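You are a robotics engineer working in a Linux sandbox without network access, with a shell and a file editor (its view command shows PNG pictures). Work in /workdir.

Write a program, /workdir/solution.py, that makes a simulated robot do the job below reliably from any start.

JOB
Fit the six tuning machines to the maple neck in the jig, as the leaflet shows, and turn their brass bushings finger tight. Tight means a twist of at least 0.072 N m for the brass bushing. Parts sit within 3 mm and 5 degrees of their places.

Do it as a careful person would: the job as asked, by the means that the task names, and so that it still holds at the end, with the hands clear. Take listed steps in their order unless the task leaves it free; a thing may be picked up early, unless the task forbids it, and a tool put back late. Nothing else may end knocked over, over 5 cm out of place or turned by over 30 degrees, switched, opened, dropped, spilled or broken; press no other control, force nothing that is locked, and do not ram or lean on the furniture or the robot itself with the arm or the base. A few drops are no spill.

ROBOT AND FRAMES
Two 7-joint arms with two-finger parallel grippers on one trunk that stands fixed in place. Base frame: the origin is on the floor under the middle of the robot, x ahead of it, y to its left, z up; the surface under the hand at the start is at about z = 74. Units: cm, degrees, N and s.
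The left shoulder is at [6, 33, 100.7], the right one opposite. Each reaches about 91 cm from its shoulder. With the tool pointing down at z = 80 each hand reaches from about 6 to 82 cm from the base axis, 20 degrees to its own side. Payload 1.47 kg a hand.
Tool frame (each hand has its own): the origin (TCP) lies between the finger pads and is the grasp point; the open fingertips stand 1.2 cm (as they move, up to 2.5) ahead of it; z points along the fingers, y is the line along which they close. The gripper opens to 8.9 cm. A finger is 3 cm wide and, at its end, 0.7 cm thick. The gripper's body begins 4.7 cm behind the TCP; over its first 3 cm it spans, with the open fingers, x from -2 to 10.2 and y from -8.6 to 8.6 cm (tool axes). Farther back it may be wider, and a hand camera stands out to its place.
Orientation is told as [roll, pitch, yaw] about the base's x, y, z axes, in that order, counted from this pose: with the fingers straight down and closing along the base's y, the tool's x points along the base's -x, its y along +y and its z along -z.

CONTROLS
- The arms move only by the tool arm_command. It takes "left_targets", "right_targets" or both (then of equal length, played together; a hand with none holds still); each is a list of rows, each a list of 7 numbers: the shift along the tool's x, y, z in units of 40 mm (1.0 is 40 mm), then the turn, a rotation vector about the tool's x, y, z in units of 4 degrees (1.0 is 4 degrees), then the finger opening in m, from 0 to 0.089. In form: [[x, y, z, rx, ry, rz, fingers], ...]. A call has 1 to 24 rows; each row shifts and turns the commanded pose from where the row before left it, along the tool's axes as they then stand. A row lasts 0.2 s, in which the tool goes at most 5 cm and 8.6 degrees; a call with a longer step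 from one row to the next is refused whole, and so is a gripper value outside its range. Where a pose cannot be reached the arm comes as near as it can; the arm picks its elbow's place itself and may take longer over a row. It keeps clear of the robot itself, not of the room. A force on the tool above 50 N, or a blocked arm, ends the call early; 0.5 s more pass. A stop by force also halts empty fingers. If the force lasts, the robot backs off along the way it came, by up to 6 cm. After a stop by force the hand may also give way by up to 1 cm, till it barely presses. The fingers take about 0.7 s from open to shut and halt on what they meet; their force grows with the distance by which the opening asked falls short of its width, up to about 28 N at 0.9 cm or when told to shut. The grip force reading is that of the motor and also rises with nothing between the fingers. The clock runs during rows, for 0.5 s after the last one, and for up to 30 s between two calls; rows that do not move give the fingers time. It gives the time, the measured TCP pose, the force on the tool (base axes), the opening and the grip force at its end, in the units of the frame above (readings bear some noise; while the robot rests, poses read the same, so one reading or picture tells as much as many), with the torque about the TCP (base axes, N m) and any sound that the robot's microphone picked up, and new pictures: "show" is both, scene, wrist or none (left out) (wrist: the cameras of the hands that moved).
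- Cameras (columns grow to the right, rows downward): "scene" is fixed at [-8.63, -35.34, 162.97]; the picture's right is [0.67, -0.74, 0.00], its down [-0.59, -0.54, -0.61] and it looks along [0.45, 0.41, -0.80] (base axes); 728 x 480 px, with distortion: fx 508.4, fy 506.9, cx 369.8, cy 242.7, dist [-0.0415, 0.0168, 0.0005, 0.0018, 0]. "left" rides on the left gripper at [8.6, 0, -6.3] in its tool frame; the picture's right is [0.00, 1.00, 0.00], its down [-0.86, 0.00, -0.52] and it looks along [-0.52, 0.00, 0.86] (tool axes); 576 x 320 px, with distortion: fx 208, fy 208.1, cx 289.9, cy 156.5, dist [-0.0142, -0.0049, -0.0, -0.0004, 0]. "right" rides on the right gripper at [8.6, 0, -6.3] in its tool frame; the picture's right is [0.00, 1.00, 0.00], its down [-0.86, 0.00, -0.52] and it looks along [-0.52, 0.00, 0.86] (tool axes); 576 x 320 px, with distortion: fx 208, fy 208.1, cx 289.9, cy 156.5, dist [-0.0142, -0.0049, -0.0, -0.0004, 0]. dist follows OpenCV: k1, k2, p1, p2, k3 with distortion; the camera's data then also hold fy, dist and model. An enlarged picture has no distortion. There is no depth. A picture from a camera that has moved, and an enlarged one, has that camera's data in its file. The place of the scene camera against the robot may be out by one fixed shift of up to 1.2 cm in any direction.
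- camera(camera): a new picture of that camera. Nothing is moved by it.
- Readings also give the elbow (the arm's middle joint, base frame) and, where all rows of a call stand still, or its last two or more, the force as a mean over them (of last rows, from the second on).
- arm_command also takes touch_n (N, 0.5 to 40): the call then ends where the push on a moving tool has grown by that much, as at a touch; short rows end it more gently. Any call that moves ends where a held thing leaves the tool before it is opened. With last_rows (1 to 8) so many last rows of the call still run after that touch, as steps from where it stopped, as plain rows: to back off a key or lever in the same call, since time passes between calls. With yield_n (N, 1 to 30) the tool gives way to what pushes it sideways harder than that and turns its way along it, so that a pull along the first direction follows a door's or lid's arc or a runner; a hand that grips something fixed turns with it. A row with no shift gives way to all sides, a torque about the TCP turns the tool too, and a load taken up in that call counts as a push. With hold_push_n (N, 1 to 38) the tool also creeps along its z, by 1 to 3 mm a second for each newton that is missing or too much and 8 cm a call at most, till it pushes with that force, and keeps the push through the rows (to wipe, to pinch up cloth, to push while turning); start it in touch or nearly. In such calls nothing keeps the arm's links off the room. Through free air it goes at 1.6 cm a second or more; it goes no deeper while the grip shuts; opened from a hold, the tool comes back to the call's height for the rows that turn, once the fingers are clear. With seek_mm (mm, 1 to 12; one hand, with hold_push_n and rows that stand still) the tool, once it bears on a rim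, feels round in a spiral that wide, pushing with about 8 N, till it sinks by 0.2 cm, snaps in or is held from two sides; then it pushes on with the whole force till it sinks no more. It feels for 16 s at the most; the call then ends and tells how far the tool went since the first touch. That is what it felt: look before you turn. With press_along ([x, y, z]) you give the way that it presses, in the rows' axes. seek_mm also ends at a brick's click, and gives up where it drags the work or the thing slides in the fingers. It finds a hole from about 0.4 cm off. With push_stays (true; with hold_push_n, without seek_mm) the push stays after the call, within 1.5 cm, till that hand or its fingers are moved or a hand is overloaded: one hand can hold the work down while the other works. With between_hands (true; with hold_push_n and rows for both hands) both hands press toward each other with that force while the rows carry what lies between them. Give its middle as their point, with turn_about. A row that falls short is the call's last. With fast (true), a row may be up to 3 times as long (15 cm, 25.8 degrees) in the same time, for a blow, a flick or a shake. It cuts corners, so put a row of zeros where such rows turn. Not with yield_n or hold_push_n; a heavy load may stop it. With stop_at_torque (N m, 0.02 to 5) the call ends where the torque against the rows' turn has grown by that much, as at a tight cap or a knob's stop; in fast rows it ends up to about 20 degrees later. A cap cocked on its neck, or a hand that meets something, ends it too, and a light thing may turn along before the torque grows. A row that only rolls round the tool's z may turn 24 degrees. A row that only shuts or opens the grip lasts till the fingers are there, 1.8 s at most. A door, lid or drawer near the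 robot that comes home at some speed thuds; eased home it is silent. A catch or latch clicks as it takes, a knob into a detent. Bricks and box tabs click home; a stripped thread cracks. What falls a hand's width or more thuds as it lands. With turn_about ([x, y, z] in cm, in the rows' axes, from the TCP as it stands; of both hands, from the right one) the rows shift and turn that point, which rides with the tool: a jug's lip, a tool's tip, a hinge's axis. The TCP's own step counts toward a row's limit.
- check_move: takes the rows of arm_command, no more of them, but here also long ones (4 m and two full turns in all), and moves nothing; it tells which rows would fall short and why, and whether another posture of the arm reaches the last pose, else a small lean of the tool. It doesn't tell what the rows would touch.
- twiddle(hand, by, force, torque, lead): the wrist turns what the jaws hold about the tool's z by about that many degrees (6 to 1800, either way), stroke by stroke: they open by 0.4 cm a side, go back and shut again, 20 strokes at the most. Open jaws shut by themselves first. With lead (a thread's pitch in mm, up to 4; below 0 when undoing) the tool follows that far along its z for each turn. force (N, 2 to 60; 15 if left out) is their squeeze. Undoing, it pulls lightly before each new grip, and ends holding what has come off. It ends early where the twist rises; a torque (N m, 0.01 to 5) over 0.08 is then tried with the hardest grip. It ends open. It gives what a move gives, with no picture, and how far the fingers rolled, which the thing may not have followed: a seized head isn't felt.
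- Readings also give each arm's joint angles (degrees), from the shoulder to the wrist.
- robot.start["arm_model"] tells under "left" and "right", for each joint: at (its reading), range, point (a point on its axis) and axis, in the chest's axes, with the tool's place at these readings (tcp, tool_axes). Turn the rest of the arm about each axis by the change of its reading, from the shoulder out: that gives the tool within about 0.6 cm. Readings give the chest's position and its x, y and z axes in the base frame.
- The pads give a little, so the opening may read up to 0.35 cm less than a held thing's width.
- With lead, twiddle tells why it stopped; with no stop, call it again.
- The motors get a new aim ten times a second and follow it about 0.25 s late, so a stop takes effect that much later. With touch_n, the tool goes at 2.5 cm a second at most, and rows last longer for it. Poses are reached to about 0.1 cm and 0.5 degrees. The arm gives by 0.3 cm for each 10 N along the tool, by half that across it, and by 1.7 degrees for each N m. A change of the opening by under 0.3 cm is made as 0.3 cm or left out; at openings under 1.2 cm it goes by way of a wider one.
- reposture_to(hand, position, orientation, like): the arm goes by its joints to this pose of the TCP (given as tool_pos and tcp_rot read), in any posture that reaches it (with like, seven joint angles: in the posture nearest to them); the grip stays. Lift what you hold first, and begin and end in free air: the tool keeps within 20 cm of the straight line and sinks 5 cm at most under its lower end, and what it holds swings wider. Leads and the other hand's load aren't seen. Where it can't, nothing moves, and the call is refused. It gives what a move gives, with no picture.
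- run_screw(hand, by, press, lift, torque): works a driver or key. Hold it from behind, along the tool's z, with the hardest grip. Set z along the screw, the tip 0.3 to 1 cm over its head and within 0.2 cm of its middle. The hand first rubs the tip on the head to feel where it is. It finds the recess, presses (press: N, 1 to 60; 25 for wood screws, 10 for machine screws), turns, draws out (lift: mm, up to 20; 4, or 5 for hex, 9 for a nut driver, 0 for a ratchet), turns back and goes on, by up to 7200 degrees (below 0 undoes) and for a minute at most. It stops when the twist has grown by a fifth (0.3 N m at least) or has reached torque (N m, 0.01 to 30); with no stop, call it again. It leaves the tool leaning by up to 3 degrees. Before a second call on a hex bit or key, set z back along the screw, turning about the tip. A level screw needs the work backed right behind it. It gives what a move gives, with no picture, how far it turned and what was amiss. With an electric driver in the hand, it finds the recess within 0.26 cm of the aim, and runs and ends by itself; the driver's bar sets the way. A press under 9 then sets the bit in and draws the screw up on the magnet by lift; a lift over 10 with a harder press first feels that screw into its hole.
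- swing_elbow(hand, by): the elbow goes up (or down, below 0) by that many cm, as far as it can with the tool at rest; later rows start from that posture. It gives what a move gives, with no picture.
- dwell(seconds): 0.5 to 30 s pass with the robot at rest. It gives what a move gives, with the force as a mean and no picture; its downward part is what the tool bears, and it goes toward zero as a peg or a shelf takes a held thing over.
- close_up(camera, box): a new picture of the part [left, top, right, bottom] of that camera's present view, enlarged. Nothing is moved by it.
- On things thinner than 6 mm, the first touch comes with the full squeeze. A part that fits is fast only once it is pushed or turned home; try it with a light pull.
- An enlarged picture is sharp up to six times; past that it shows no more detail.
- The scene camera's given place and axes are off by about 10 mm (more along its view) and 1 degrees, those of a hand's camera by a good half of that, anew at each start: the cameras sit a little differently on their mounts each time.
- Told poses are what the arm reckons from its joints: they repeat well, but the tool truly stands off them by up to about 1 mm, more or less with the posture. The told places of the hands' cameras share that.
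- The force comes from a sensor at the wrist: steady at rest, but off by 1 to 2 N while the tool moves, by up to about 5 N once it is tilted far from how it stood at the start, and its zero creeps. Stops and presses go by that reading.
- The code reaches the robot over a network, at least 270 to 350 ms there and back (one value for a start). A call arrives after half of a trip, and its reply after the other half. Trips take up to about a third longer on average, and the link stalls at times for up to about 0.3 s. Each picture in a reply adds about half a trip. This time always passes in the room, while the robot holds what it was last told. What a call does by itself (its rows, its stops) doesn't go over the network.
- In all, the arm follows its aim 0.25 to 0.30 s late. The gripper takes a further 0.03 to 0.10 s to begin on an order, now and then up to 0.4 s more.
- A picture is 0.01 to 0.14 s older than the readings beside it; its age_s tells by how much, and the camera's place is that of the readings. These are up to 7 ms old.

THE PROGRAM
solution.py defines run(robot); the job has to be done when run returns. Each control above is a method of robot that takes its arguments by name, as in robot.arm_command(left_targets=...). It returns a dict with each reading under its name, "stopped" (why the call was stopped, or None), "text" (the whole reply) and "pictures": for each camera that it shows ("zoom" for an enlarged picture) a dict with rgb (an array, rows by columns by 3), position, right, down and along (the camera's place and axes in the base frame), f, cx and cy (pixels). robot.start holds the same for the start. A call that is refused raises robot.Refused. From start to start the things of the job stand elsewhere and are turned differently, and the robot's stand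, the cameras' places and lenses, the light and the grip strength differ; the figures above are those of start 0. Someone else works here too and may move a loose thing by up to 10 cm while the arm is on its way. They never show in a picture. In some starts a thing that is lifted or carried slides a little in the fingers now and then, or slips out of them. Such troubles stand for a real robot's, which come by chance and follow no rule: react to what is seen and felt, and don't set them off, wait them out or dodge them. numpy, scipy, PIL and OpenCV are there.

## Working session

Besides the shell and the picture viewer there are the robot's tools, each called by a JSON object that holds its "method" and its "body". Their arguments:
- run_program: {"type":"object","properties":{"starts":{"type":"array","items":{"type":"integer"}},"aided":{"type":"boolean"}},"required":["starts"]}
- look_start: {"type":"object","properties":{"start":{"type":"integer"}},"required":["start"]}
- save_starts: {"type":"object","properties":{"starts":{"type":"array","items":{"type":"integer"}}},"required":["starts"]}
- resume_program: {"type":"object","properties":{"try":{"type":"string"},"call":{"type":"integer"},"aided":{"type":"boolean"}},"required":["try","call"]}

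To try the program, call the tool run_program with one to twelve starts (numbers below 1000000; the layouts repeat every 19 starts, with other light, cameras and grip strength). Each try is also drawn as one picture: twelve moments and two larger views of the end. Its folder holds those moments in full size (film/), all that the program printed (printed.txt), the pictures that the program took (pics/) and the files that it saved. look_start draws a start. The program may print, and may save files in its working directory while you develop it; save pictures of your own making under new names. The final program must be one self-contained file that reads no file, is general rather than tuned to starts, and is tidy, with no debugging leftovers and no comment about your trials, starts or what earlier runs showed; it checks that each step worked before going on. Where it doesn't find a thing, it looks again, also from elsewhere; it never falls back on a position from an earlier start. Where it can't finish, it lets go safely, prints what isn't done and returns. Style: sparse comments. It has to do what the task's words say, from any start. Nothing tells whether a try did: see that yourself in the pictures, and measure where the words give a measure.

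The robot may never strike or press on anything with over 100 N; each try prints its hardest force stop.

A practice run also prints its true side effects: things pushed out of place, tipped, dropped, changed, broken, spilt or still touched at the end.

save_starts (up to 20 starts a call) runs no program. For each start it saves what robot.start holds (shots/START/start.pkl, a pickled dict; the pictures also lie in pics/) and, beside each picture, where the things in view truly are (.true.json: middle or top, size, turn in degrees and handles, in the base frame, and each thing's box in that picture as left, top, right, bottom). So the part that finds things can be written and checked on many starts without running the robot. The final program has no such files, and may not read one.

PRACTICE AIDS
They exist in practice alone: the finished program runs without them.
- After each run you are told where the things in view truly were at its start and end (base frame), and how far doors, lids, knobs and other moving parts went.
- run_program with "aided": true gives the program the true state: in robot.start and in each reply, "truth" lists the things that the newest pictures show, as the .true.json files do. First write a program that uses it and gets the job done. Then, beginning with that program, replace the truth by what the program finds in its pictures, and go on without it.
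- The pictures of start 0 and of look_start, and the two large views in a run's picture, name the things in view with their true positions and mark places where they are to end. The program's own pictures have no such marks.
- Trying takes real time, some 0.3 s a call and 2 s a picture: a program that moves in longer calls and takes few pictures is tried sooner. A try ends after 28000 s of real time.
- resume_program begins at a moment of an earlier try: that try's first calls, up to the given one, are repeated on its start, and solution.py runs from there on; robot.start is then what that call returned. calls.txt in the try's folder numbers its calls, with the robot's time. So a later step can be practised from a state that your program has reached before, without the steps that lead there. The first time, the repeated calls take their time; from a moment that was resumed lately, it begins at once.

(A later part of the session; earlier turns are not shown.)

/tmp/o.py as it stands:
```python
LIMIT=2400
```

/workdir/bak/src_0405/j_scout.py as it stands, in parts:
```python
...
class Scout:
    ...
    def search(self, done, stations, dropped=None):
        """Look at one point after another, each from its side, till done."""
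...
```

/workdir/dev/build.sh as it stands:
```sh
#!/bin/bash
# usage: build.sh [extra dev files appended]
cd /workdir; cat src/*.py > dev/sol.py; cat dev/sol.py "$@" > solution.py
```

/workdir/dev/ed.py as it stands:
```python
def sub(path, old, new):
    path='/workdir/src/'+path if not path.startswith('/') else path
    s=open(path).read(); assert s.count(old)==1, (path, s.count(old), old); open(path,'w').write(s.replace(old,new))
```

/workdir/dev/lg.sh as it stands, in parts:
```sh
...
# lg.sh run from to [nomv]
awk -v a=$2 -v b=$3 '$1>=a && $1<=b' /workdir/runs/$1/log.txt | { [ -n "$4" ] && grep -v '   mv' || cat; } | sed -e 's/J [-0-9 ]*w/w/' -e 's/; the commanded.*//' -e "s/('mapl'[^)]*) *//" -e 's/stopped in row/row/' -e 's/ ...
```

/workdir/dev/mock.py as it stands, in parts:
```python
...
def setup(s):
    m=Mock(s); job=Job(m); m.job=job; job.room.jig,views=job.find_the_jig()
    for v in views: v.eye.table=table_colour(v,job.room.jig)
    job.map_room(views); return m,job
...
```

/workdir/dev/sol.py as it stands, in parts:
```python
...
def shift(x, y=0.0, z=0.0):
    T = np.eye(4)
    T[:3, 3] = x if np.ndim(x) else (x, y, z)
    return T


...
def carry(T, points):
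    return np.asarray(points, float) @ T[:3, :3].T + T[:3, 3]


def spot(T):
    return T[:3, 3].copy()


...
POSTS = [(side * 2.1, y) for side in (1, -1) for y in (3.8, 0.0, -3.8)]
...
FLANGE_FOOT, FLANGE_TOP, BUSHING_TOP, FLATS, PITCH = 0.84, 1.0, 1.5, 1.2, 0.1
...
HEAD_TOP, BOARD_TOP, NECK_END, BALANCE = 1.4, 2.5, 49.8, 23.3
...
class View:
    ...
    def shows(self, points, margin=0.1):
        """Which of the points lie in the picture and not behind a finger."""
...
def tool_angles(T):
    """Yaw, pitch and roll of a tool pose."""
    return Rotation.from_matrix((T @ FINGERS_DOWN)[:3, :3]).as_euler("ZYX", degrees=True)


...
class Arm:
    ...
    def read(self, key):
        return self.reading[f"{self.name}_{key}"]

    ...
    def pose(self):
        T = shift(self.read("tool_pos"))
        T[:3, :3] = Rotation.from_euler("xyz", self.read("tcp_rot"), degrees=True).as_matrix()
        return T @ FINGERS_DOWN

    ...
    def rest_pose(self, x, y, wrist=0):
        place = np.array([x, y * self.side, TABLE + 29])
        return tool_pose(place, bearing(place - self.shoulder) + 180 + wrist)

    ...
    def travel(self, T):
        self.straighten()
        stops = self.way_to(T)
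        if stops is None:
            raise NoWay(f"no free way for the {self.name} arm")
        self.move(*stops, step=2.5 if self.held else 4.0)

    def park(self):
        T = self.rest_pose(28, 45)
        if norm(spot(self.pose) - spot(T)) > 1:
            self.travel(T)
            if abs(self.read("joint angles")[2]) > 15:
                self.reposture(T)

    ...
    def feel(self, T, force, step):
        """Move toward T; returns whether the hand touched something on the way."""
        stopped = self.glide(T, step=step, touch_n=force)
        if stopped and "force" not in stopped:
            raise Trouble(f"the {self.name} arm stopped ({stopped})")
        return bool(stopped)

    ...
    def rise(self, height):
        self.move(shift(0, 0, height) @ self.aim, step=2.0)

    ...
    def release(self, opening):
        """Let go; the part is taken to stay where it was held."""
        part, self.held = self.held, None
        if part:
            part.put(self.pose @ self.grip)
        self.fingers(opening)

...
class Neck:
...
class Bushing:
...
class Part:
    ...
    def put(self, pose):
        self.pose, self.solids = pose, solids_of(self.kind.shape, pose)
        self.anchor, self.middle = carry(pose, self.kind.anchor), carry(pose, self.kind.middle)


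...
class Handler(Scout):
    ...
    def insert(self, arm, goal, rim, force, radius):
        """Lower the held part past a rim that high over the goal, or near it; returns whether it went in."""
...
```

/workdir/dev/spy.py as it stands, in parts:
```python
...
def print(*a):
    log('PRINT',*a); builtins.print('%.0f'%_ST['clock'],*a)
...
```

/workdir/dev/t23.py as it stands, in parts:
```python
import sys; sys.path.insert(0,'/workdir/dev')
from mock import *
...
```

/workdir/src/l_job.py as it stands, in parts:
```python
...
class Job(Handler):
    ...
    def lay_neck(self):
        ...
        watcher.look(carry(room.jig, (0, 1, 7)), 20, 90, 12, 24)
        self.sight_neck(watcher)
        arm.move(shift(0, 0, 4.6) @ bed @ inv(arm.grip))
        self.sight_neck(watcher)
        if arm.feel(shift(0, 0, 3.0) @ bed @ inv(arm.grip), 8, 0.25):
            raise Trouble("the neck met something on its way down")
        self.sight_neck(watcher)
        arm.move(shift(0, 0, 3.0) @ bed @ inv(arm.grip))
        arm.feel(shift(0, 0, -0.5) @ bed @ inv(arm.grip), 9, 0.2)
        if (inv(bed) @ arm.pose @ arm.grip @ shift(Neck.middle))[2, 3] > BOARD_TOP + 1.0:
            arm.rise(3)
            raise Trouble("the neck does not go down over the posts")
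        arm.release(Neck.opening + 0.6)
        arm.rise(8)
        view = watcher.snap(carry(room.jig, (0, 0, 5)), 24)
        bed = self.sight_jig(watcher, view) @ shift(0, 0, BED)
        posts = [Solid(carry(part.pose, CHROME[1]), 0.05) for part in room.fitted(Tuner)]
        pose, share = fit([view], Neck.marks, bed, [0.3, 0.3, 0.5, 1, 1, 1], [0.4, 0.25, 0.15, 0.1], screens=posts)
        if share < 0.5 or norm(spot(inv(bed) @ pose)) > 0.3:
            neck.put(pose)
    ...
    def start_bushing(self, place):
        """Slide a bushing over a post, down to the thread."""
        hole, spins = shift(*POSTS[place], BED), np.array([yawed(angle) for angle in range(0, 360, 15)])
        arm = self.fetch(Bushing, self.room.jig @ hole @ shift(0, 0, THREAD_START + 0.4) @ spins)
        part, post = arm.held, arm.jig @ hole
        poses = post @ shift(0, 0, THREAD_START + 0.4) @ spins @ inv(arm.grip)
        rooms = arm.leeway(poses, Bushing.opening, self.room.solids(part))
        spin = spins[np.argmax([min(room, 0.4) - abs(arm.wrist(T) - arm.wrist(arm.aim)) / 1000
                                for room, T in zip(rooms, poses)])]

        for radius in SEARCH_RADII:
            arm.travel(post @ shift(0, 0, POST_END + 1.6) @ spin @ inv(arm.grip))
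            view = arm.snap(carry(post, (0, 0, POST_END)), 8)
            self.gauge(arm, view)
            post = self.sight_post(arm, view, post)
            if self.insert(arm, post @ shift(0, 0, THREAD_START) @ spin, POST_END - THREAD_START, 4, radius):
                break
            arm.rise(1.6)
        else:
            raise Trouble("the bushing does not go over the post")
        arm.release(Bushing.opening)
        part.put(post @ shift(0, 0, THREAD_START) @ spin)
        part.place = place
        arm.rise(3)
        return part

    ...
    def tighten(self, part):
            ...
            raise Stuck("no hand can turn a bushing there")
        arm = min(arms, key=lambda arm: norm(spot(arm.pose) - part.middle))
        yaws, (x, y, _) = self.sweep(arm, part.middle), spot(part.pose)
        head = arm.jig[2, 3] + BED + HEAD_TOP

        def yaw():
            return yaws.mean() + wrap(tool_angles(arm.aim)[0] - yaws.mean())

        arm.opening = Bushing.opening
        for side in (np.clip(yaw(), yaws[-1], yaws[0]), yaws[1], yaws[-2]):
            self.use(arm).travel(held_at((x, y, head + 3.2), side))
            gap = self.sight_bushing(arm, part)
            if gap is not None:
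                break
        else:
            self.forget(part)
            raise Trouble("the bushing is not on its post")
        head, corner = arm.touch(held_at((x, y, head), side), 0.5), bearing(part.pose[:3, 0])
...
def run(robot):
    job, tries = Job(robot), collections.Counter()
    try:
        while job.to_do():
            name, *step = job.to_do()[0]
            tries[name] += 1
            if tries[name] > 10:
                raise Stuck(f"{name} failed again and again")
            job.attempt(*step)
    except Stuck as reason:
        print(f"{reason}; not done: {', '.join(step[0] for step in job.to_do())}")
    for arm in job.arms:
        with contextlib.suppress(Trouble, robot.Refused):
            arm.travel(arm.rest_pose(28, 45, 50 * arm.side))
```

```bash
cd /workdir && for r in 213 220 221 222 223 225 236; do echo == $r; grep -h CAL runs/032_start$r/log.txt | head -1; awk '/fit sight_neck/{n++} n>=1{print} /fit lay_neck/{exit}' runs/032_start$r/log.txt | grep -v "pic\|sight_jig" | sed 's/J [-0-9 ]*w/w/' | cut -c1-200 | head -14; done
```

```text
== 213
 164 CAL left [-0.1   0.25 -0.36  0.97  0.05 -0.09] [58.56  3.23 74.04] y0.0 t0.0
 426   fit sight_neck [72, 73] 0.36 [58.88  3.39 83.78] y0.6 t2.3 d [ 0.05 -0.06  0.06] [ 2.  -0.1  0.6]
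 426   fit sight_neck [72, 73] 0.82 [58.64  3.59 82.49] y0.0 t5.0 d [ 0.   -0.06 -0.13] [ 4.8 -0.1  0.1]
 428    mv l [58.6  26.64 85.36] [90.1  4.8  0.1] u-90 w 4.77 F [0.0, -0.3, -4.6] M [0.03, -0.01, -0.01] miss [ 0.04 -0.02  0.11] 
 428   fit sight_neck [74, 75] 0.86 [58.73  3.53 80.66] y0.3 t3.7 d [-0.01  0.11 -0.2 ] [ 3.8 -0.2  0.1]
 431    mv l [58.6  26.58 83.78] [90.   8.3  0.5] u-95 w 4.77 F [0.3, 0.4, -4.6] M [-0.06, 0.05, -0.01] miss [ 0.03 -0.02 -0.06] 
 431   fit sight_neck [76, 77] 0.91 [58.6   3.21 79.89] y0.0 t1.8 d [ 0.01 -0.1   0.05] [ 1.6 -0.1 -0.2]
 433    mv l [58.55 26.75 83.75] [89.9 10.1  0.9] u-98 w 4.77 F [0.3, 0.3, -4.5] M [-0.03, 0.05, -0.01] miss [-0.01  0.04 -0.04] 
 438    mv l [58.55 26.69 80.76] [89.9 10.   0.4] u-99 w 4.77 F [0.5, 0.1, -2.4] M [0.01, 0.01, 0.03] miss [-0.01 -0.02  0.47] ["stopped in row 18 (left hand): the force on the tool changed by as much
 440    mv l [58.5  26.7  80.75] [90.  10.3  0.6] u-99 w 6.99 F [0.1, 0.0, 0.2] M [-0.01, 0.01, -0.01] miss [-0.05  0.01 -0.01] 
 442    mv l [58.58 26.71 88.75] [90.  10.3  0.6] u-96 w 6.99 F [0.3, -0.1, 0.1] M [0.02, 0.04, -0.02] miss [ 0.05  0.02 -0.  ] 
 442   fit lay_neck [78] 0.85 [58.52  3.12 77.62] y-0.1 t0.2 d [ 0.01 -0.06 -0.02] [ 0.1 -0.1 -0.1]
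== 220
 220 CAL left [ 0.34  0.26 -0.36 -0.52  0.17 -0.21] [48.49 -1.78 74.04] y-0.0 t0.0
 524   fit sight_neck [83, 84] 0.80 [48.58 -1.76 83.94] y0.1 t1.6 d [-0.02 -0.06  0.01] [ 1.6 -0.3  0.2]
 527    mv l [48.52 21.61 85.2 ] [89.9  1.4  0.1] u-77 w 4.76 F [-0.6, 0.7, -4.8] M [-0.07, -0.09, 0.01] miss [0.   0.01 0.12] 
 527   fit sight_neck [85, 86] 0.84 [48.48 -1.73 82.06] y0.1 t0.5 d [-0.05  0.02 -0.1 ] [ 0.6 -0.  -0.1]
 531    mv l [48.56 21.53 83.51] [89.8  1.8  0. ] u-78 w 4.76 F [-0.6, 0.4, -5.3] M [-0.05, -0.09, 0.02] miss [-0.01 -0.05 -0.07] 
 531   fit sight_neck [87, 88] 0.92 [48.55 -1.8  80.57] y0.0 t0.3 d [0.04 0.02 0.1 ] [ 0.2 -0.1  0.1]
 533    mv l [48.56 21.54 83.48] [89.8  1.8  0. ] u-78 w 4.76 F [-0.6, 0.5, -5.3] M [-0.07, -0.08, 0.0] miss [ 0.03 -0.02 -0.  ] 
 538    mv l [48.56 21.58 80.54] [89.8  2.1  0.1] u-79 w 4.76 F [-0.8, 0.2, -3.2] M [-0.04, -0.16, 0.02] miss [0.03 0.02 0.56] ["stopped in row 18 (left hand): the force on the tool changed by as much
 539    mv l [48.52 21.64 80.49] [89.9  2.4  0.4] u-80 w 7.0 F [-0.6, 0.2, -0.4] M [-0.02, -0.09, 0.01] miss [-0.04  0.06 -0.05] 
 541    mv l [48.51 21.61 88.53] [89.9  2.4  0.4] u-79 w 7.0 F [-0.6, 0.4, -0.3] M [-0.05, -0.09, 0.0] miss [-0.03  0.    0.02] 
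 541   fit lay_neck [89] 0.87 [48.59 -1.69 77.65] y0.0 t0.1 d [ 0.1   0.01 -0.01] [0.1 0.  0. ]
== 221
 230 CAL left [ 0.32  0.67  0.47 -0.05 -1.06  0.01] [58.51 -1.84 74.05] y-0.1 t0.0
 519   fit sight_neck [79, 80] 0.81 [58.47 -1.89 84.36] y-0.4 t0.4 d [-0.02 -0.02 -0.16] [ 0.1 -0.1  0.1]
 522    mv l [58.57 21.35 85.35] [89.7 -0.1  0.1] u-78 w 4.75 F [0.4, -0.6, -4.1] M [0.06, 0.06, -0.02] miss [-0.02 -0.09  0.08] 
 522   fit sight_neck [81, 82] 0.77 [58.43 -1.87 82.11] y-0.4 t0.5 d [ 0.02  0.03 -0.04] [ 0.1 -0.  -0.1]
 525    mv l [58.59 21.38 83.65] [89.6  0.4  0.3] u-79 w 4.75 F [0.0, 0.1, -3.9] M [-0.03, 0.01, -0.01] miss [ 0.02 -0.03 -0.05] 
 525   fit sight_neck [83, 84] 0.89 [58.46 -1.87 80.65] y-0.4 t0.2 d [ 0.02 -0.01  0.11] [ 0.2 -0.2  0.1]
 527    mv l [58.59 21.39 83.63] [90.2  0.4  0.3] u-78 w 4.75 F [0.3, -0.1, -4.0] M [0.0, 0.04, -0.01] miss [ 0.04 -0.03  0.04] 
 532    mv l [58.56 21.42 80.55] [90.1  0.3  0.3] u-78 w 4.75 F [0.1, 0.0, -4.0] M [-0.01, 0.04, -0.06] miss [0.01 0.   0.46] ["stopped in row 18 (left hand): the force on the tool changed by as much 
 533    mv l [58.57 21.4  80.66] [90.1  0.3  0.3] u-78 w 7.0 F [0.2, -0.1, 0.6] M [0.01, 0.02, -0.02] miss [ 0.01 -0.02  0.11] 
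 535    mv l [58.52 21.4  88.6 ] [90.1  0.4  0.3] u-78 w 7.0 F [-0.4, -0.4, 0.6] M [0.05, -0.06, -0.02] miss [-0.04 -0.01 -0.  ] 
 535   fit lay_neck [85] 0.90 [58.63 -1.74 77.74] y0.2 t0.1 d [ 0.08 -0.06  0.04] [-0.   0.1  0. ]
== 222
 206 CAL left [ 0.54 -0.38  0.32  0.27  0.04 -0.09] [53.54  3.19 74.  ] y0.0 t0.0
 573   fit sight_neck [93, 94] 0.15 [53.55  2.79 85.36] y0.1 t1.2 d [ 0.02 -0.28  0.33] [-1.4  0.2  0.3]
 573   fit sight_neck [93, 94] 0.94 [53.42  3.7  80.82] y-0.3 t7.9 d [ 0.02  0.01 -0.53] [ 7.7 -0.1 -0.1]
 576    mv l [53.54 26.64 85.7 ] [90.6  7.5 -0.1] u-93 w 4.75 F [0.2, 0.0, -4.9] M [-0.01, 0.0, 0.0] miss [0.04 0.02 0.07] 
 576   fit sight_neck [95, 96] 0.85 [53.63  3.22 81.74] y0.4 t1.1 d [-0.07 -0.05 -0.09] [ 0.8 -0.  -0.1]
 579    mv l [53.56 26.71 84.07] [90.2  8.5  0.1] u-96 w 4.75 F [0.3, -0.1, -4.6] M [0.02, 0.01, 0.01] miss [-0.02  0.03 -0.05] 
 579   fit sight_neck [97, 98] 0.88 [53.47  3.21 80.48] y-0.1 t0.5 d [-0.01 -0.03  0.15] [ 0.4 -0.2  0. ]
 581    mv l [53.62 26.74 84.  ] [90.2  9.   0.2] u-97 w 4.75 F [0.2, 0.2, -4.5] M [-0.01, -0.01, 0.01] miss [0.03 0.02 0.03] 
 585    mv l [53.62 26.72 81.47] [90.2  9.   0.2] u-98 w 4.75 F [0.4, 0.4, -2.6] M [-0.04, 0.01, 0.03] miss [ 0.03 -0.    1.  ] ["stopped in row 17 (left hand): the force on the tool changed by as muc
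 586    mv l [53.51 26.72 84.4 ] [90.2  9.   0.3] u-97 w 4.75 F [0.1, -0.3, -5.0] M [0.04, 0.0, 0.01] miss [-0.11  0.   -0.07] 
 586 PRINT the neck does not go down over the posts; trying again
 588    mv l [53.49 26.8  87.49] [90.2  9.   0.2] u-96 w 4.75 F [0.1, -0.1, -4.9] M [0.01, -0.01, 0.01] miss [-0.02  0.08  0.09] 
 591    mv r [ 33.99 -22.06 102.96] [91.3  0.  -0.2] u-110 w 8.01 F [-0.2, 0.0, -0.5] M [-0.02, -0.03, 0.0] miss [-0.01 -0.06 -0.04] 
 593    mv r [ 33.95 -22.03 102.99] [91.5 -0.1  0.1] u-110 w 8.01 F [0.0, 0.4, -0.5] M [-0.08, 0.0, 0.01] miss [-0.05 -0.03 -0.01] 
 595    mv r [ 27.98 -45.   103.02] [151.3   0.1  -0.1] u0 w 8.01 F [-0.1, 0.2, -0.2] M [-0.05, -0.01, 0.0] miss [-0.02  0.    0.02] 
== 223
 138 CAL left [-0.35 -0.04 -1.23  0.14  0.03  0.03] [53.58  8.11 74.11] y-0.1 t0.0
 402   fit sight_neck [68, 69] 0.80 [53.63  8.12 84.45] y-0.1 t0.6 d [-0.05  0.04 -0.02] [ 0.2 -0.2  0.3]
 404    mv l [53.73 31.42 85.28] [89.8  0.3  0. ] u-89 w 4.77 F [0.0, -0.3, -6.2] M [0.03, 0.01, 0.0] miss [ 0.04 -0.01  0.04] 
 404   fit sight_neck [70, 71] 0.80 [53.61  8.04 82.19] y-0.2 t0.3 d [-0.   -0.07 -0.05] [ 0.3 -0.  -0.3]
 408    mv l [53.69 31.48 83.69] [89.7  0.3  0.1] u-89 w 4.77 F [0.1, 0.1, -5.5] M [-0.02, 0.02, 0.0] miss [ 0.   -0.02 -0.  ] 
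 408   fit sight_neck [72, 73] 0.88 [53.6   8.09 80.77] y-0.2 t0.1 d [0.05 0.01 0.04] [-0.3  0.1  0.1]
 410    mv l [53.68 31.47 83.69] [89.7  0.3  0.1] u-89 w 4.77 F [-0.3, 0.0, -5.3] M [0.0, -0.02, 0.0] miss [ 0.04 -0.02  0.04] 
 414    mv l [53.61 31.5  80.56] [89.8  0.4  0. ] u-89 w 4.77 F [-0.5, -0.2, -3.6] M [-0.03, -0.06, 0.08] miss [-0.03  0.01  0.41] ["stopped in row 18 (left hand): the force on the tool changed by as 
 416    mv l [53.62 31.5  80.58] [89.8  0.4  0. ] u-89 w 6.99 F [-0.4, -0.1, -0.6] M [0.02, -0.04, 0.0] miss [0.01 0.   0.02] 
 418    mv l [53.64 31.51 88.5 ] [89.8  0.4  0. ] u-89 w 6.99 F [-0.4, -0.5, -1.1] M [0.07, -0.03, 0.0] miss [ 0.02  0.01 -0.07] 
 418   fit lay_neck [74] 0.88 [53.6   8.12 77.56] y0.1 t0.4 d [ 0.07 -0.01 -0.07] [0.1 0.4 0.1]
== 225
 206 CAL left [ 0.27  0.1  -0.34 -0.46 -0.92 -0.05] [48.39 -1.84 74.09] y-0.1 t0.0
 629   fit sight_neck [90, 91] 0.79 [48.28 -1.93 84.66] y-0.3 t0.2 d [-0.    0.   -0.02] [ 0.2 -0.   0.1]
 631    mv l [48.41 21.41 85.23] [89.8  0.4 -0.1] u-75 w 4.75 F [0.2, -0.1, -4.3] M [0.0, 0.03, 0.0] miss [-0.04 -0.07  0.04] 
 631   fit sight_neck [92, 93] 0.84 [48.28 -1.94 82.38] y-0.2 t0.1 d [-0.04 -0.03  0.01] [ 0.2 -0.1  0. ]
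 635    mv l [48.43 21.47 83.59] [89.8  0.4  0. ] u-76 w 4.75 F [0.2, 0.2, -4.5] M [-0.04, 0.02, 0.0] miss [-0.06 -0.04  0.01] 
 635   fit sight_neck [94, 95] 0.91 [48.34 -1.87 80.77] y-0.2 t0.3 d [0.02 0.01 0.  ] [-0.1 -0.3  0. ]
 637    mv l [48.45 21.47 83.62] [89.8  0.4 -0.1] u-76 w 4.75 F [0.2, 0.2, -4.3] M [-0.05, 0.02, 0.0] miss [-0.02 -0.02  0.04] 
 641    mv l [48.51 21.51 80.54] [89.8  0.2  0.3] u-76 w 4.75 F [-0.5, 0.3, -2.0] M [-0.12, -0.05, 0.02] miss [0.04 0.02 0.46] ["stopped in row 18 (left hand): the force on the tool changed by as much
 642    mv l [48.52 21.51 80.54] [89.8  0.2  0.3] u-76 w 7.0 F [0.0, -0.1, 0.2] M [-0.01, 0.0, -0.01] miss [0.01 0.   0.  ] 
 645    mv l [48.46 21.47 88.49] [89.8  0.2  0.3] u-75 w 7.0 F [-0.1, -0.3, 0.1] M [0.02, -0.02, -0.01] miss [-0.05 -0.04 -0.05] 
 645   fit lay_neck [96] 0.87 [48.65 -1.8  77.68] y-0.1 t0.1 d [ 0.06 -0.03  0.02] [-0.1  0.  -0.1]
== 236
 197 CAL left [ 0.23  0.08  0.22  0.41  0.26 -0.21] [48.55 13.18 74.03] y-0.0 t0.0
 486   fit sight_neck [79, 80] 0.80 [48.61 13.23 84.01] y0.1 t1.3 d [-0.03  0.03 -0.06] [ 1.4 -0.1  0.1]
 488    mv l [48.59 36.59 85.25] [89.7  1.  -0.2] u-97 w 4.76 F [-0.3, 0.0, -4.5] M [0.02, -0.04, -0.01] miss [0.02 0.1  0.08] 
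 488   fit sight_neck [81, 82] 0.82 [48.61 13.24 81.99] y-0.0 t0.6 d [ 0.06 -0.07 -0.1 ] [ 0.3 -0.  -0.1]
 492    mv l [48.55 36.55 83.6 ] [89.8  1.7 -0. ] u-98 w 4.76 F [-0.2, 0.2, -4.5] M [-0.02, -0.02, -0.02] miss [ 0.03 -0.02 -0.06] 
 492   fit sight_neck [83, 84] 0.89 [48.56 13.19 80.62] y-0.1 t0.3 d [0.02 0.02 0.12] [ 0.3  0.1 -0.1]
 494    mv l [48.56 36.56 83.58] [89.8  1.7 -0. ] u-98 w 4.76 F [-0.2, 0.1, -4.5] M [-0.01, -0.02, -0.02] miss [0.06 0.01 0.04] 
 498    mv l [48.55 36.59 80.57] [89.7  1.7 -0.2] u-99 w 4.76 F [0.0, 0.1, -2.9] M [-0.01, 0.02, -0.06] miss [0.05 0.04 0.53] ["stopped in row 18 (left hand): the force on the tool changed by as much 
 500    mv l [48.55 36.59 80.58] [89.7  1.7 -0.2] u-99 w 7.0 F [-0.3, 0.3, 0.5] M [-0.04, -0.04, -0.02] miss [0.   0.   0.01] 
 502    mv l [48.55 36.62 88.58] [89.7  1.7 -0.3] u-98 w 7.0 F [-0.3, 0.0, 0.1] M [0.0, -0.03, -0.02] miss [0.   0.03 0.01] 
 502   fit lay_neck [85] 0.87 [48.57 13.29 77.6 ] y-0.0 t0.1 d [ 0.04  0.03 -0.11] [ 0.1 -0.  -0.1]
```

```bash
cd /workdir && for r in 314 321; do echo == $r; awk '{print $1,$2,$4}' runs/033_start$r/calls.txt | awk '{ if ($3!="arm_command") printf "%s", ($1%25==0||$1%25==1? "[" $1 "]":"") substr($3,1,1); else printf "." }'; echo; done; ls runs/033_start314/pics | grep png | tr '\n' ' ' | sed 's/_zoom.png//g'
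```

```text
== 314
....r..c.c.c.c.r.c..c.r......c.r..c.c.c.c.c..c.....c..c.c.c.c.c.c.c.c.c.c.[75]r.c.c.c.c.c.c.c.c..c.c.c.....c..c....c.c.c..c.....[125]c..c....c.c.c.c.....c..c....c.c.c.c.....c..c....c.[175]c.c.c.....c..c...c..........c.c.c.c.....c..c....c.[225]c.r.c.c.c.c......ccc.cc.c[250]c....c..r.c.c.c.....c.....[276]c.....................................................................c.c.[350]c.c.....c.....c....................................[401]c.c.r.c.c.....c.....c......................................c.c.c.c.....c.....c............................................................................................................c.c.c.c.....c.....c...................................c.c.c.c.c.[651]c.c.c.c.c.c.c.r.c.c.c.c.[675]c.c.c.c.r.c.c.c.c.c.c.c.c.[701]r.c.c.c.c.c.c.....c.....[725]c..................................c..
== 321
.....c.c.c..c.r.c..c.r......c.r..c.c.c.c.r.c..c.r.....c..c.c.c.c.c.c.c.c.c.[76]c.r.c.c.c.c.c.c.c.c..c.r.[101]c.c.....c..c....c.c.c.c.....c..c....c.c.c.c.....c..c....c.c.c.c.....c..c...[176]c........c.c.c.c.....c..[200]c....c.c.c.c..c.r.c.c.c.c.[226]c.....c..c...c......c.c.[250]r.c.c.c.c......ccc.cc.cc....c..r.c.c.c.....c.....c...................................c.c.r.c.c.........c.c.c.........c.c.c.....c.....c....................................c.c.c.[426]c.....c.....c.....................................[476]c.c.c.r.c.....c.....c.......................................c.c.c.c.....c.....c..................................c..c.c.c.c.[600]c.c.c.c.c.c.c.r.c.c.c.c.c.[626]c.c.c..c.c.c.c.c.c.c.r.c.[651]c.c.c.c.c.c.c.c.....c.....c...................................c...
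000_left.png 000_right.png 000_scene.png 011 013 016 019 024 028 041 048 050 053 056 058 062 070 074 076 079 081 083 086 088 090 093 095 100 102 105 107 109 111 114 116 120 122 124 131 134 140 142 144 148 154 158 163 165 168 170 176 180 185 187 189 192 198 201 207 209 211 213 220 223 227 239 241 244 246 252 255 261 263 267 269 272 274_left.png 281 282 283 285 286 288 289 295 300 302 305 311 317 392 394 396 398 404 410 450 452 456 458 464 471 512 514 516 518 524 530 643 645 647 649 655 661 699 701 703 705 707 709 711 713 715 717 719 721 726 728 730 732 734 736 738 740 744 746 748 750 752 754 756 758 762 765 767 769 771 773 779 785 821 
```

```bash
cd /workdir && python3 - <<'EOF'
import re,glob
for f in sorted(glob.glob('runs/03[0-2]_start*/log.txt')):
    L=open(f).read().split('\n'); cur=None; out=[]
    for l in L:
        if 'STEP fit_bushing' in l:
            cur=[]; out.append(cur)
        elif 'STEP' in l: cur=None
        elif cur is not None and ' mv ' in l: cur.append(l)
    print(f,[len(c) for c in out])
EOF
```

```text
runs/030_start214/log.txt [8, 4, 20, 51, 12, 17, 12, 17, 34, 38, 57, 11, 4, 4, 4, 4, 4, 4, 4, 4, 6]
runs/030_start234/log.txt [15, 58, 12, 72, 12, 13, 17, 28, 17, 68, 58, 68, 39, 76, 72, 7, 2, 80, 68, 69, 8]
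runs/031_start211/log.txt [14, 87, 13, 15, 13, 20, 13, 40, 49, 47]
runs/031_start218/log.txt [16, 52, 16, 17, 25, 15, 13, 58, 12, 24]
runs/032_start213/log.txt [53, 53, 49, 49, 5, 2, 53, 73]
runs/032_start220/log.txt [55, 65, 50, 49, 49, 52]
runs/032_start221/log.txt [52, 52, 54, 47, 47, 80]
runs/032_start222/log.txt [50, 50, 48, 50, 77, 81]
runs/032_start223/log.txt [53, 48, 47, 49, 50, 50]
runs/032_start224/log.txt [52, 48, 48, 49, 49, 53]
runs/032_start225/log.txt [53, 51, 49, 51, 47, 50]
runs/032_start236/log.txt [53, 53, 49, 44, 51, 52]
```

```bash
cd /workdir && python3 - <<'EOF'
import re,glob
def show(f,k):
    L=open(f).read().split('\n'); cur=None; out=[]
    for l in L:
        if 'STEP fit_bushing' in l:
            cur=[]; out.append(cur)
        elif 'STEP' in l: cur=None
        elif cur is not None and (' mv ' in l or 'fit sight_bushing' in l): cur.append(l)
    c=out[k]; i=[j for j,l in enumerate(c) if 'sight_bushing' in l][0]
    print('==',f,k)
    for l in c[i:]:
        m=re.search(r'mv . \[(.*?)\] \[(.*?)\].* w ([\d.]+) F (\[.*?\]) M (\[.*?\]) miss \[.*?\] ?(.*)',l)
        if m: print(l[:4],'z',m[1].split()[2],'yaw',m[2].split()[0],'w',m[3],'F',m[4],'Mz',m[5].split(',')[2][:-1],'STOP' if 'stopped' in m[6] else '')
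        else: print(l[:120])
show('runs/032_start221/log.txt',5); show('runs/032_start222/log.txt',4)
EOF
```

```text
== runs/032_start221/log.txt 5
1341   fit sight_bushing [147] 0.98 [56.47 -5.57 78.8 ] y30.3 t0.1 d [0.02 0.02 0.54] [-0.1  0.   0.1]
1343 z 82.03 yaw -59.4 w 2.33 F [-0.3, 0.4, 0.4] Mz  0.0 
1346 z 81.54 yaw -59.4 w 2.33 F [-0.1, 0.4, 1.0] Mz  0.0 STOP
1347 z 82.07 yaw -59.4 w 2.33 F [-0.2, 0.3, 0.3] Mz  0.0 
1348 z 82.27 yaw -29.8 w 2.33 F [0.0, 0.2, 0.4] Mz  0.0 
1352 z 82.23 yaw 98. w 1.2 F [-0.6, 3.0, 0.6] Mz  0.02 
1356 z 82.3 yaw -21.6 w 2.23 F [-0.2, 0.0, 0.3] Mz  0.0 
1360 z 82.19 yaw 98.2 w 1.2 F [0.7, 3.8, 0.4] Mz  0.01 
1364 z 82.24 yaw -21.3 w 2.23 F [-0.1, 0.0, 0.2] Mz  0.0 
1368 z 82.11 yaw 98.3 w 1.2 F [-1.4, 2.7, 0.1] Mz  0.01 
1372 z 82.17 yaw -21.2 w 2.23 F [0.0, 0.1, 0.3] Mz  0.0 
1376 z 82.1 yaw 98.5 w 1.2 F [-0.6, 3.8, 0.1] Mz  0.02 
1380 z 82. yaw -21. w 2.23 F [-0.1, 0.1, 0.2] Mz  0.0 
1384 z 81.94 yaw 98.6 w 1.2 F [-0.8, 4.3, 0.1] Mz  0.02 
1388 z 82.04 yaw -21. w 2.23 F [0.0, 0.1, 0.3] Mz  0.0 
1392 z 81.97 yaw 98.6 w 1.2 F [-0.7, 5.0, 0.2] Mz  0.01 
1397 z 81.92 yaw -21.3 w 2.23 F [0.1, 0.1, 0.2] Mz  0.0 
1400 z 81.85 yaw 98.5 w 1.2 F [-0.7, 5.4, 0.3] Mz  0.02 
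1405 z 81.94 yaw -21.3 w 2.23 F [-0.2, 0.3, 0.2] Mz  0.0 
1409 z 81.85 yaw 98.3 w 1.2 F [-1.0, 4.6, 0.0] Mz  0.01 
1414 z 81.8 yaw -21.4 w 2.23 F [0.3, 0.0, 0.1] Mz  0.0 
1418 z 81.74 yaw 98.5 w 1.2 F [-1.4, 5.6, 0.3] Mz  0.02 
1422 z 81.84 yaw -21.2 w 2.23 F [0.1, 0.1, 0.3] Mz  -0.01 
1424 z 81.84 yaw -38.8 w 1.2 F [1.2, 0.9, 0.4] Mz  -0.08 STOP
1425 z 81.75 yaw -38.6 w 2.23 F [0.1, 0.2, 0.6] Mz  0.0 
1426 z 81.75 yaw -38.6 w 1.2 F [-0.2, 0.1, 0.4] Mz  0.0 
1428 z 81.74 yaw -40.8 w 1.2 F [0.0, 0.1, 0.4] Mz  0.05 
1429 z 81.74 yaw -43.3 w 1.2 F [-0.2, -0.1, 0.3] Mz  0.05 
1431 z 81.74 yaw -45.9 w 1.2 F [-0.2, 0.1, 0.5] Mz  0.07 
1433 z 81.74 yaw -48.2 w 1.2 F [0.3, 0.6, 0.2] Mz  0.04 
1435 z 81.74 yaw -50.8 w 1.2 F [0.2, 0.5, 0.0] Mz  0.07 
1436 z 81.74 yaw -53.2 w 1.2 F [1.8, 2.1, -0.4] Mz  0.08 
1438 z 81.75 yaw -55.9 w 1.24 F [0.7, 0.9, 0.1] Mz  0.09 
1439 z 81.75 yaw -58.2 w 1.24 F [1.6, 2.6, -0.6] Mz  0.12 
1441 z 81.75 yaw -60.6 w 1.24 F [0.3, 0.9, 0.0] Mz  0.11 
1443 z 84.76 yaw -61.2 w 2.33 F [0.3, 0.1, 0.4] Mz  0.0 
1443   fit sight_bushing [148] 0.93 [56.46 -5.59 78.22] y-57.8 t0.1 d [ 0.   -0.01 -0.04] [ 0.1 -0.   2.9]
1449 z 102.87 yaw 151.5 w 2.33 F [0.0, 0.0, 0.0] Mz  0.01 
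== runs/032_start222/log.txt 4
1446   fit sight_bushing [181] 1.00 [51.44  3.05 78.68] y163.9 t0.2 d [-0.03 -0.    0.5 ] [ 0.2 -0.1 -1. ]
1448 z 82.02 yaw -94.5 w 2.31 F [0.3, 0.2, 0.0] Mz  -0.02 
1451 z 81.47 yaw -94.4 w 2.31 F [0.2, 0.3, 0.3] Mz  0.0 STOP
1452 z 82. yaw -94.4 w 2.31 F [0.4, 0.1, -0.3] Mz  -0.01 
1454 z 82.16 yaw -15.8 w 2.31 F [0.3, -0.2, -0.3] Mz  -0.01 
1458 z 82.12 yaw 108.5 w 1.21 F [0.9, 0.7, -0.3] Mz  -0.02 
1463 z 82.22 yaw -11.6 w 2.24 F [0.3, 0.3, -0.1] Mz  -0.01 
1467 z 82.09 yaw 108.6 w 1.21 F [1.1, 1.6, -0.4] Mz  -0.02 
1472 z 82.05 yaw -11.7 w 2.24 F [0.6, 0.0, -0.4] Mz  -0.01 
1476 z 82.01 yaw 108.7 w 1.21 F [1.5, 1.0, -2.2] Mz  -0.01 
1481 z 82.01 yaw -11.5 w 2.24 F [0.4, 0.2, -0.3] Mz  -0.02 
1484 z 82.01 yaw 108.2 w 1.21 F [1.1, 1.5, -0.2] Mz  0.0 
1488 z 82. yaw -11.6 w 2.24 F [0.7, 0.2, -0.5] Mz  -0.02 
1492 z 81.91 yaw 108.2 w 1.21 F [1.0, 2.5, -0.4] Mz  0.0 
1495 z 81.89 yaw -11.4 w 2.24 F [0.3, 0.2, -0.1] Mz  -0.01 
1499 z 81.84 yaw 108.4 w 1.21 F [-0.7, 2.6, -0.2] Mz  -0.01 
1502 z 81.85 yaw -11.6 w 2.24 F [0.3, 0.4, -0.6] Mz  -0.02 
1506 z 81.79 yaw 108.5 w 1.21 F [0.3, 2.9, 0.0] Mz  0.0 
1510 z 81.77 yaw -11.3 w 2.24 F [0.7, 0.0, -0.6] Mz  -0.03 
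1515 z 81.71 yaw 108.2 w 1.21 F [-0.5, 3.2, -0.4] Mz  0.0 
1519 z 81.74 yaw -11.4 w 2.24 F [0.5, -0.2, -0.4] Mz  -0.02 
1524 z 81.65 yaw 108.3 w 1.21 F [-0.1, 3.4, -0.4] Mz  0.01 
1527 z 81.71 yaw -11.4 w 2.24 F [0.6, 0.2, -0.6] Mz  -0.02 
1529 z 81.71 yaw -23.2 w 1.21 F [-0.1, 0.1, -0.2] Mz  -0.07 STOP
1531 z 81.71 yaw -23.2 w 2.24 F [0.7, 0.2, -0.5] Mz  -0.01 
1532 z 81.71 yaw -23.2 w 1.21 F [0.8, 0.6, -0.4] Mz  -0.02 
1533 z 81.71 yaw -25.7 w 1.21 F [0.7, 0.3, -0.5] Mz  0.02 
1535 z 81.71 yaw -28.2 w 1.21 F [0.6, 0.4, -0.4] Mz  0.04 
1536 z 81.71 yaw -30.6 w 1.21 F [0.8, 0.0, -0.5] Mz  0.05 
1538 z 81.71 yaw -32.8 w 1.21 F [0.5, 0.4, -0.5] Mz  0.05 
1539 z 81.71 yaw -35.3 w 1.21 F [0.7, 0.5, -0.3] Mz  0.05 
1541 z 81.71 yaw -37.9 w 1.21 F [1.0, 0.2, -0.4] Mz  0.06 
1542 z 81.71 yaw -40.3 w 1.21 F [0.8, 0.3, -0.8] Mz  0.06 
1544 z 81.71 yaw -43. w 1.23 F [0.4, 0.4, -0.5] Mz  0.09 
1545 z 81.71 yaw -45.4 w 1.23 F [0.6, 0.6, -0.5] Mz  0.1 
1547 z 81.71 yaw -47.8 w 1.23 F [0.8, 0.1, -0.3] Mz  0.09 
1548 z 81.71 yaw -50.2 w 1.23 F [0.7, 0.0, -0.4] Mz  0.1 
1550 z 84.61 yaw -50.8 w 2.24 F [0.8, 0.2, -0.5] Mz  -0.03 
1550   fit sight_bushing [182] 0.96 [51.48  3.05 78.11] y-46.5 t0.2 d [ 0.02 -0.   -0.07] [0.2 0.  3.8]
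```

```bash
cd /workdir && cat > /tmp/e.py <<'EOF'
import sys; sys.path.insert(0,'/workdir/dev')
from ed import sub
sub('l_job.py','''        arm.feel(shift(0, 0, -0.5) @ bed @ inv(arm.grip), 9, 0.2)
        if (inv(bed) @ arm.pose @ arm.grip @ shift(Neck.middle))[2, 3] > BOARD_TOP + 1.0:
            arm.rise(3)
''','''        for force, gap in ((9, 0.45), (16, 1.0)):
            arm.feel(shift(0, 0, -0.5) @ bed @ inv(arm.grip), force, 0.2)
            if carry(inv(bed) @ arm.pose @ arm.grip, Neck.middle)[2] < BOARD_TOP + gap:
                break
        else:
            arm.rise(3)
''')
sub('l_job.py','''        arm.opening = Bushing.opening
        part.put(shift(x, y, head - FLANGE_FOOT)''','''        arm.release(Bushing.opening)
        part.put(shift(x, y, head - FLANGE_FOOT)''')
sub('l_job.py','''    for arm in job.arms:
        with contextlib.suppress(Trouble, robot.Refused):
            arm.travel(arm.rest_pose(28, 45, 50 * arm.side))''','''    for arm in (job.right, job.left):
        with contextlib.suppress(Trouble, robot.Refused):
            arm.travel(arm.rest_pose(30, 25, 110 * arm.side))''')
EOF
python3 /tmp/e.py && dev/build.sh && grep -n "\.opening = " src/*.py && cat > dev/t24.py <<'EOF'
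import sys; sys.path.insert(0,'/workdir/dev')
from mock import *
for s in range(19):
    m,job=setup(s); out=[]
    for a in job.arms: a.opening=2.3; a.park()
    for a,op in ((job.right,2.3),(job.left,7.0)):
        a.opening=op
        a.travel(a.rest_pose(30,25,110*a.side))
        v=a.first_view; v.told=a.pose@a.eye.mount; v.tool=a.pose; v.opening=op
        P=carry(job.room.jig,[(x*k,y,5.3) for x,y in POSTS for k in (1,2.4)])
        out.append(v.shows(P).astype(int)); 
    print(s,spot(job.room.jig).round(),*out,tool_angles(job.right.pose).round(),tool_angles(job.left.pose).round())
EOF
python3 dev/t24.py
```

```text
src/c_view.py:32:        self.picture, self.eye, self.opening = picture, eye, opening
src/f_arm.py:32:        self.opening = min(self.read("grip_width"), 8.9)
src/f_arm.py:136:        self.opening = opening
src/f_arm.py:252:        self.opening = opening
src/j_scout.py:71:            arm.opening = 2.2
src/k_handle.py:84:        arm.opening = kind.opening
src/l_job.py:76:        arm.opening = 8.0
src/l_job.py:117:        arm.opening = Neck.opening
src/l_job.py:157:        watcher.opening = 8.0
src/l_job.py:263:        arm.opening = Bushing.opening
0 [43.  4. 74.] [0 1 0 1 1 1 0 0 0 0 0 0] [0 1 0 0 0 0 1 1 1 1 1 1] [88. -0. -0.] [-88.   0.   0.]
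1 [53. 14. 74.] [0 0 1 1 1 1 0 0 1 0 1 1] [1 1 1 1 1 1 1 1 1 1 1 1] [88.  0.  0.] [-88.   0.  -0.]
2 [48.  9. 74.] [1 1 1 1 1 1 0 0 0 0 1 0] [1 1 1 1 1 1 1 1 1 1 0 0] [88.  0.  0.] [-88.   0.   0.]
3 [64.  4. 74.] [1 1 1 1 1 1 1 1 1 1 1 1] [1 1 1 1 1 1 1 1 1 1 1 1] [88. -0.  0.] [-88.   0.   0.]
4 [58.  3. 74.] [1 1 1 1 1 1 1 1 1 1 1 1] [1 1 1 1 1 1 1 1 1 1 1 1] [88. -0.  0.] [-88.  -0.  -0.]
5 [48.  3. 74.] [1 1 1 1 1 1 0 0 1 0 1 0] [1 1 0 1 0 1 0 1 0 1 0 1] [88.  0.  0.] [-88.   0.   0.]
6 [44. -7. 74.] [1 1 1 1 1 1 1 0 1 1 1 1] [0 0 0 0 1 0 1 1 1 1 1 1] [88.  0.  0.] [-88.   0.   0.]
7 [48. 13. 74.] [0 0 1 1 1 1 0 0 0 0 0 0] [1 1 1 1 1 1 1 1 1 1 1 1] [88.  0.  0.] [-88.   0.  -0.]
8 [48. 13. 74.] [0 0 1 1 1 1 0 0 0 0 0 0] [1 1 1 1 1 1 1 1 1 1 1 1] [88.  0.  0.] [-88.  -0.   0.]
9 [43. 12. 74.] [0 0 0 0 0 1 0 0 0 0 0 0] [1 1 1 1 0 1 1 1 1 1 1 1] [88. -0.  0.] [-88.   0.   0.]
10 [53. -2. 74.] [1 1 1 1 1 1 1 1 1 1 1 1] [1 1 1 1 0 0 1 0 0 0 0 0] [88.  0. -0.] [-88.   0.   0.]
11 [48. -1. 74.] [1 1 1 1 1 1 1 0 1 0 1 1] [1 1 0 1 0 0 0 1 0 1 0 1] [88.  0.  0.] [-88.   0.   0.]
12 [57. -2. 74.] [1 1 1 1 1 1 1 1 1 1 1 1] [1 1 1 1 0 1 1 1 1 0 0 0] [88.  0. -0.] [-88.   0.   0.]
13 [54.  3. 74.] [1 1 1 1 1 1 1 1 1 1 1 1] [1 1 1 1 1 1 1 1 1 0 1 0] [88. -0. -0.] [-88.   0.   0.]
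14 [53.  8. 74.] [1 1 1 1 1 1 1 0 1 1 1 1] [1 1 1 1 1 1 1 1 1 1 1 0] [88.  0.  0.] [-88.   0.   0.]
15 [49.  3. 74.] [1 1 1 1 1 1 0 0 1 0 1 1] [1 1 1 1 0 1 0 0 0 0 0 0] [88.  0.  0.] [-88.   0.   0.]
16 [49. -1. 74.] [1 1 1 1 1 1 1 0 1 1 1 1] [1 1 0 1 0 0 0 0 0 0 0 1] [88. -0. -0.] [-88.   0.  -0.]
17 [54.  3. 74.] [1 1 1 1 1 1 1 1 1 1 1 1] [1 1 1 1 1 1 1 1 1 0 1 0] [88.  0.  0.] [-88.   0.   0.]
18 [49. -3. 74.] [1 1 1 1 1 1 1 0 1 1 1 1] [0 1 0 0 0 0 0 0 0 0 0 1] [88. -0.  0.] [-88.   0.   0.]
```

```bash
cd /workdir && cat > dev/t24.py <<'EOF'
import sys; sys.path.insert(0,'/workdir/dev')
from mock import *
J=[setup(s)[1] for s in range(19)]
res=[]
for x,y,w in itertools.product((28,32,36,40),(18,22,26),(60,80,110,130,145)):
    n=[0,0,0]
    for job in J:
        out=[]
        for a,op in ((job.right,2.3),(job.left,7.0)):
            T=a.rest_pose(x,y,w*a.side); v=a.first_view; v.told=T@a.eye.mount; v.tool=T; v.opening=op
            out.append(v.shows(carry(job.room.jig,[(px*k,py,5.3) for px,py in POSTS for k in (1,2.4)])))
        n[0]+=(~out[0]).sum(); n[1]+=(~out[1]).sum(); n[2]+=(~(out[0]|out[1])).sum()
    res.append((n[2],n[0],n[1],x,y,w))
for r in sorted(res)[:14]: print(*r)
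EOF
python3 dev/t24.py
```

```text
0 0 0 40 22 60
0 0 1 36 18 80
0 0 3 32 22 80
0 0 4 28 18 110
0 0 4 36 22 80
0 0 5 40 26 60
0 0 6 32 26 80
0 0 6 40 18 80
0 2 1 36 26 60
0 2 23 36 26 80
0 5 18 28 22 110
0 5 19 40 22 80
0 6 10 32 18 110
0 17 39 40 26 80
```

```bash
cd /workdir && sed -i 's/arm.rest_pose(30, 25, 110 \* arm.side)/arm.rest_pose(32, 26, 80 * arm.side)/' src/l_job.py && echo 'LIMIT=7000' > /tmp/o.py && dev/build.sh dev/spy.py /tmp/o.py && tail -5 dev/sol.py
```

```text
    except Stuck as reason:
        print(f"{reason}; not done: {', '.join(step[0] for step in job.to_do())}")
    for arm in (job.right, job.left):
        with contextlib.suppress(Trouble, robot.Refused):
            arm.travel(arm.rest_pose(32, 26, 80 * arm.side))
```

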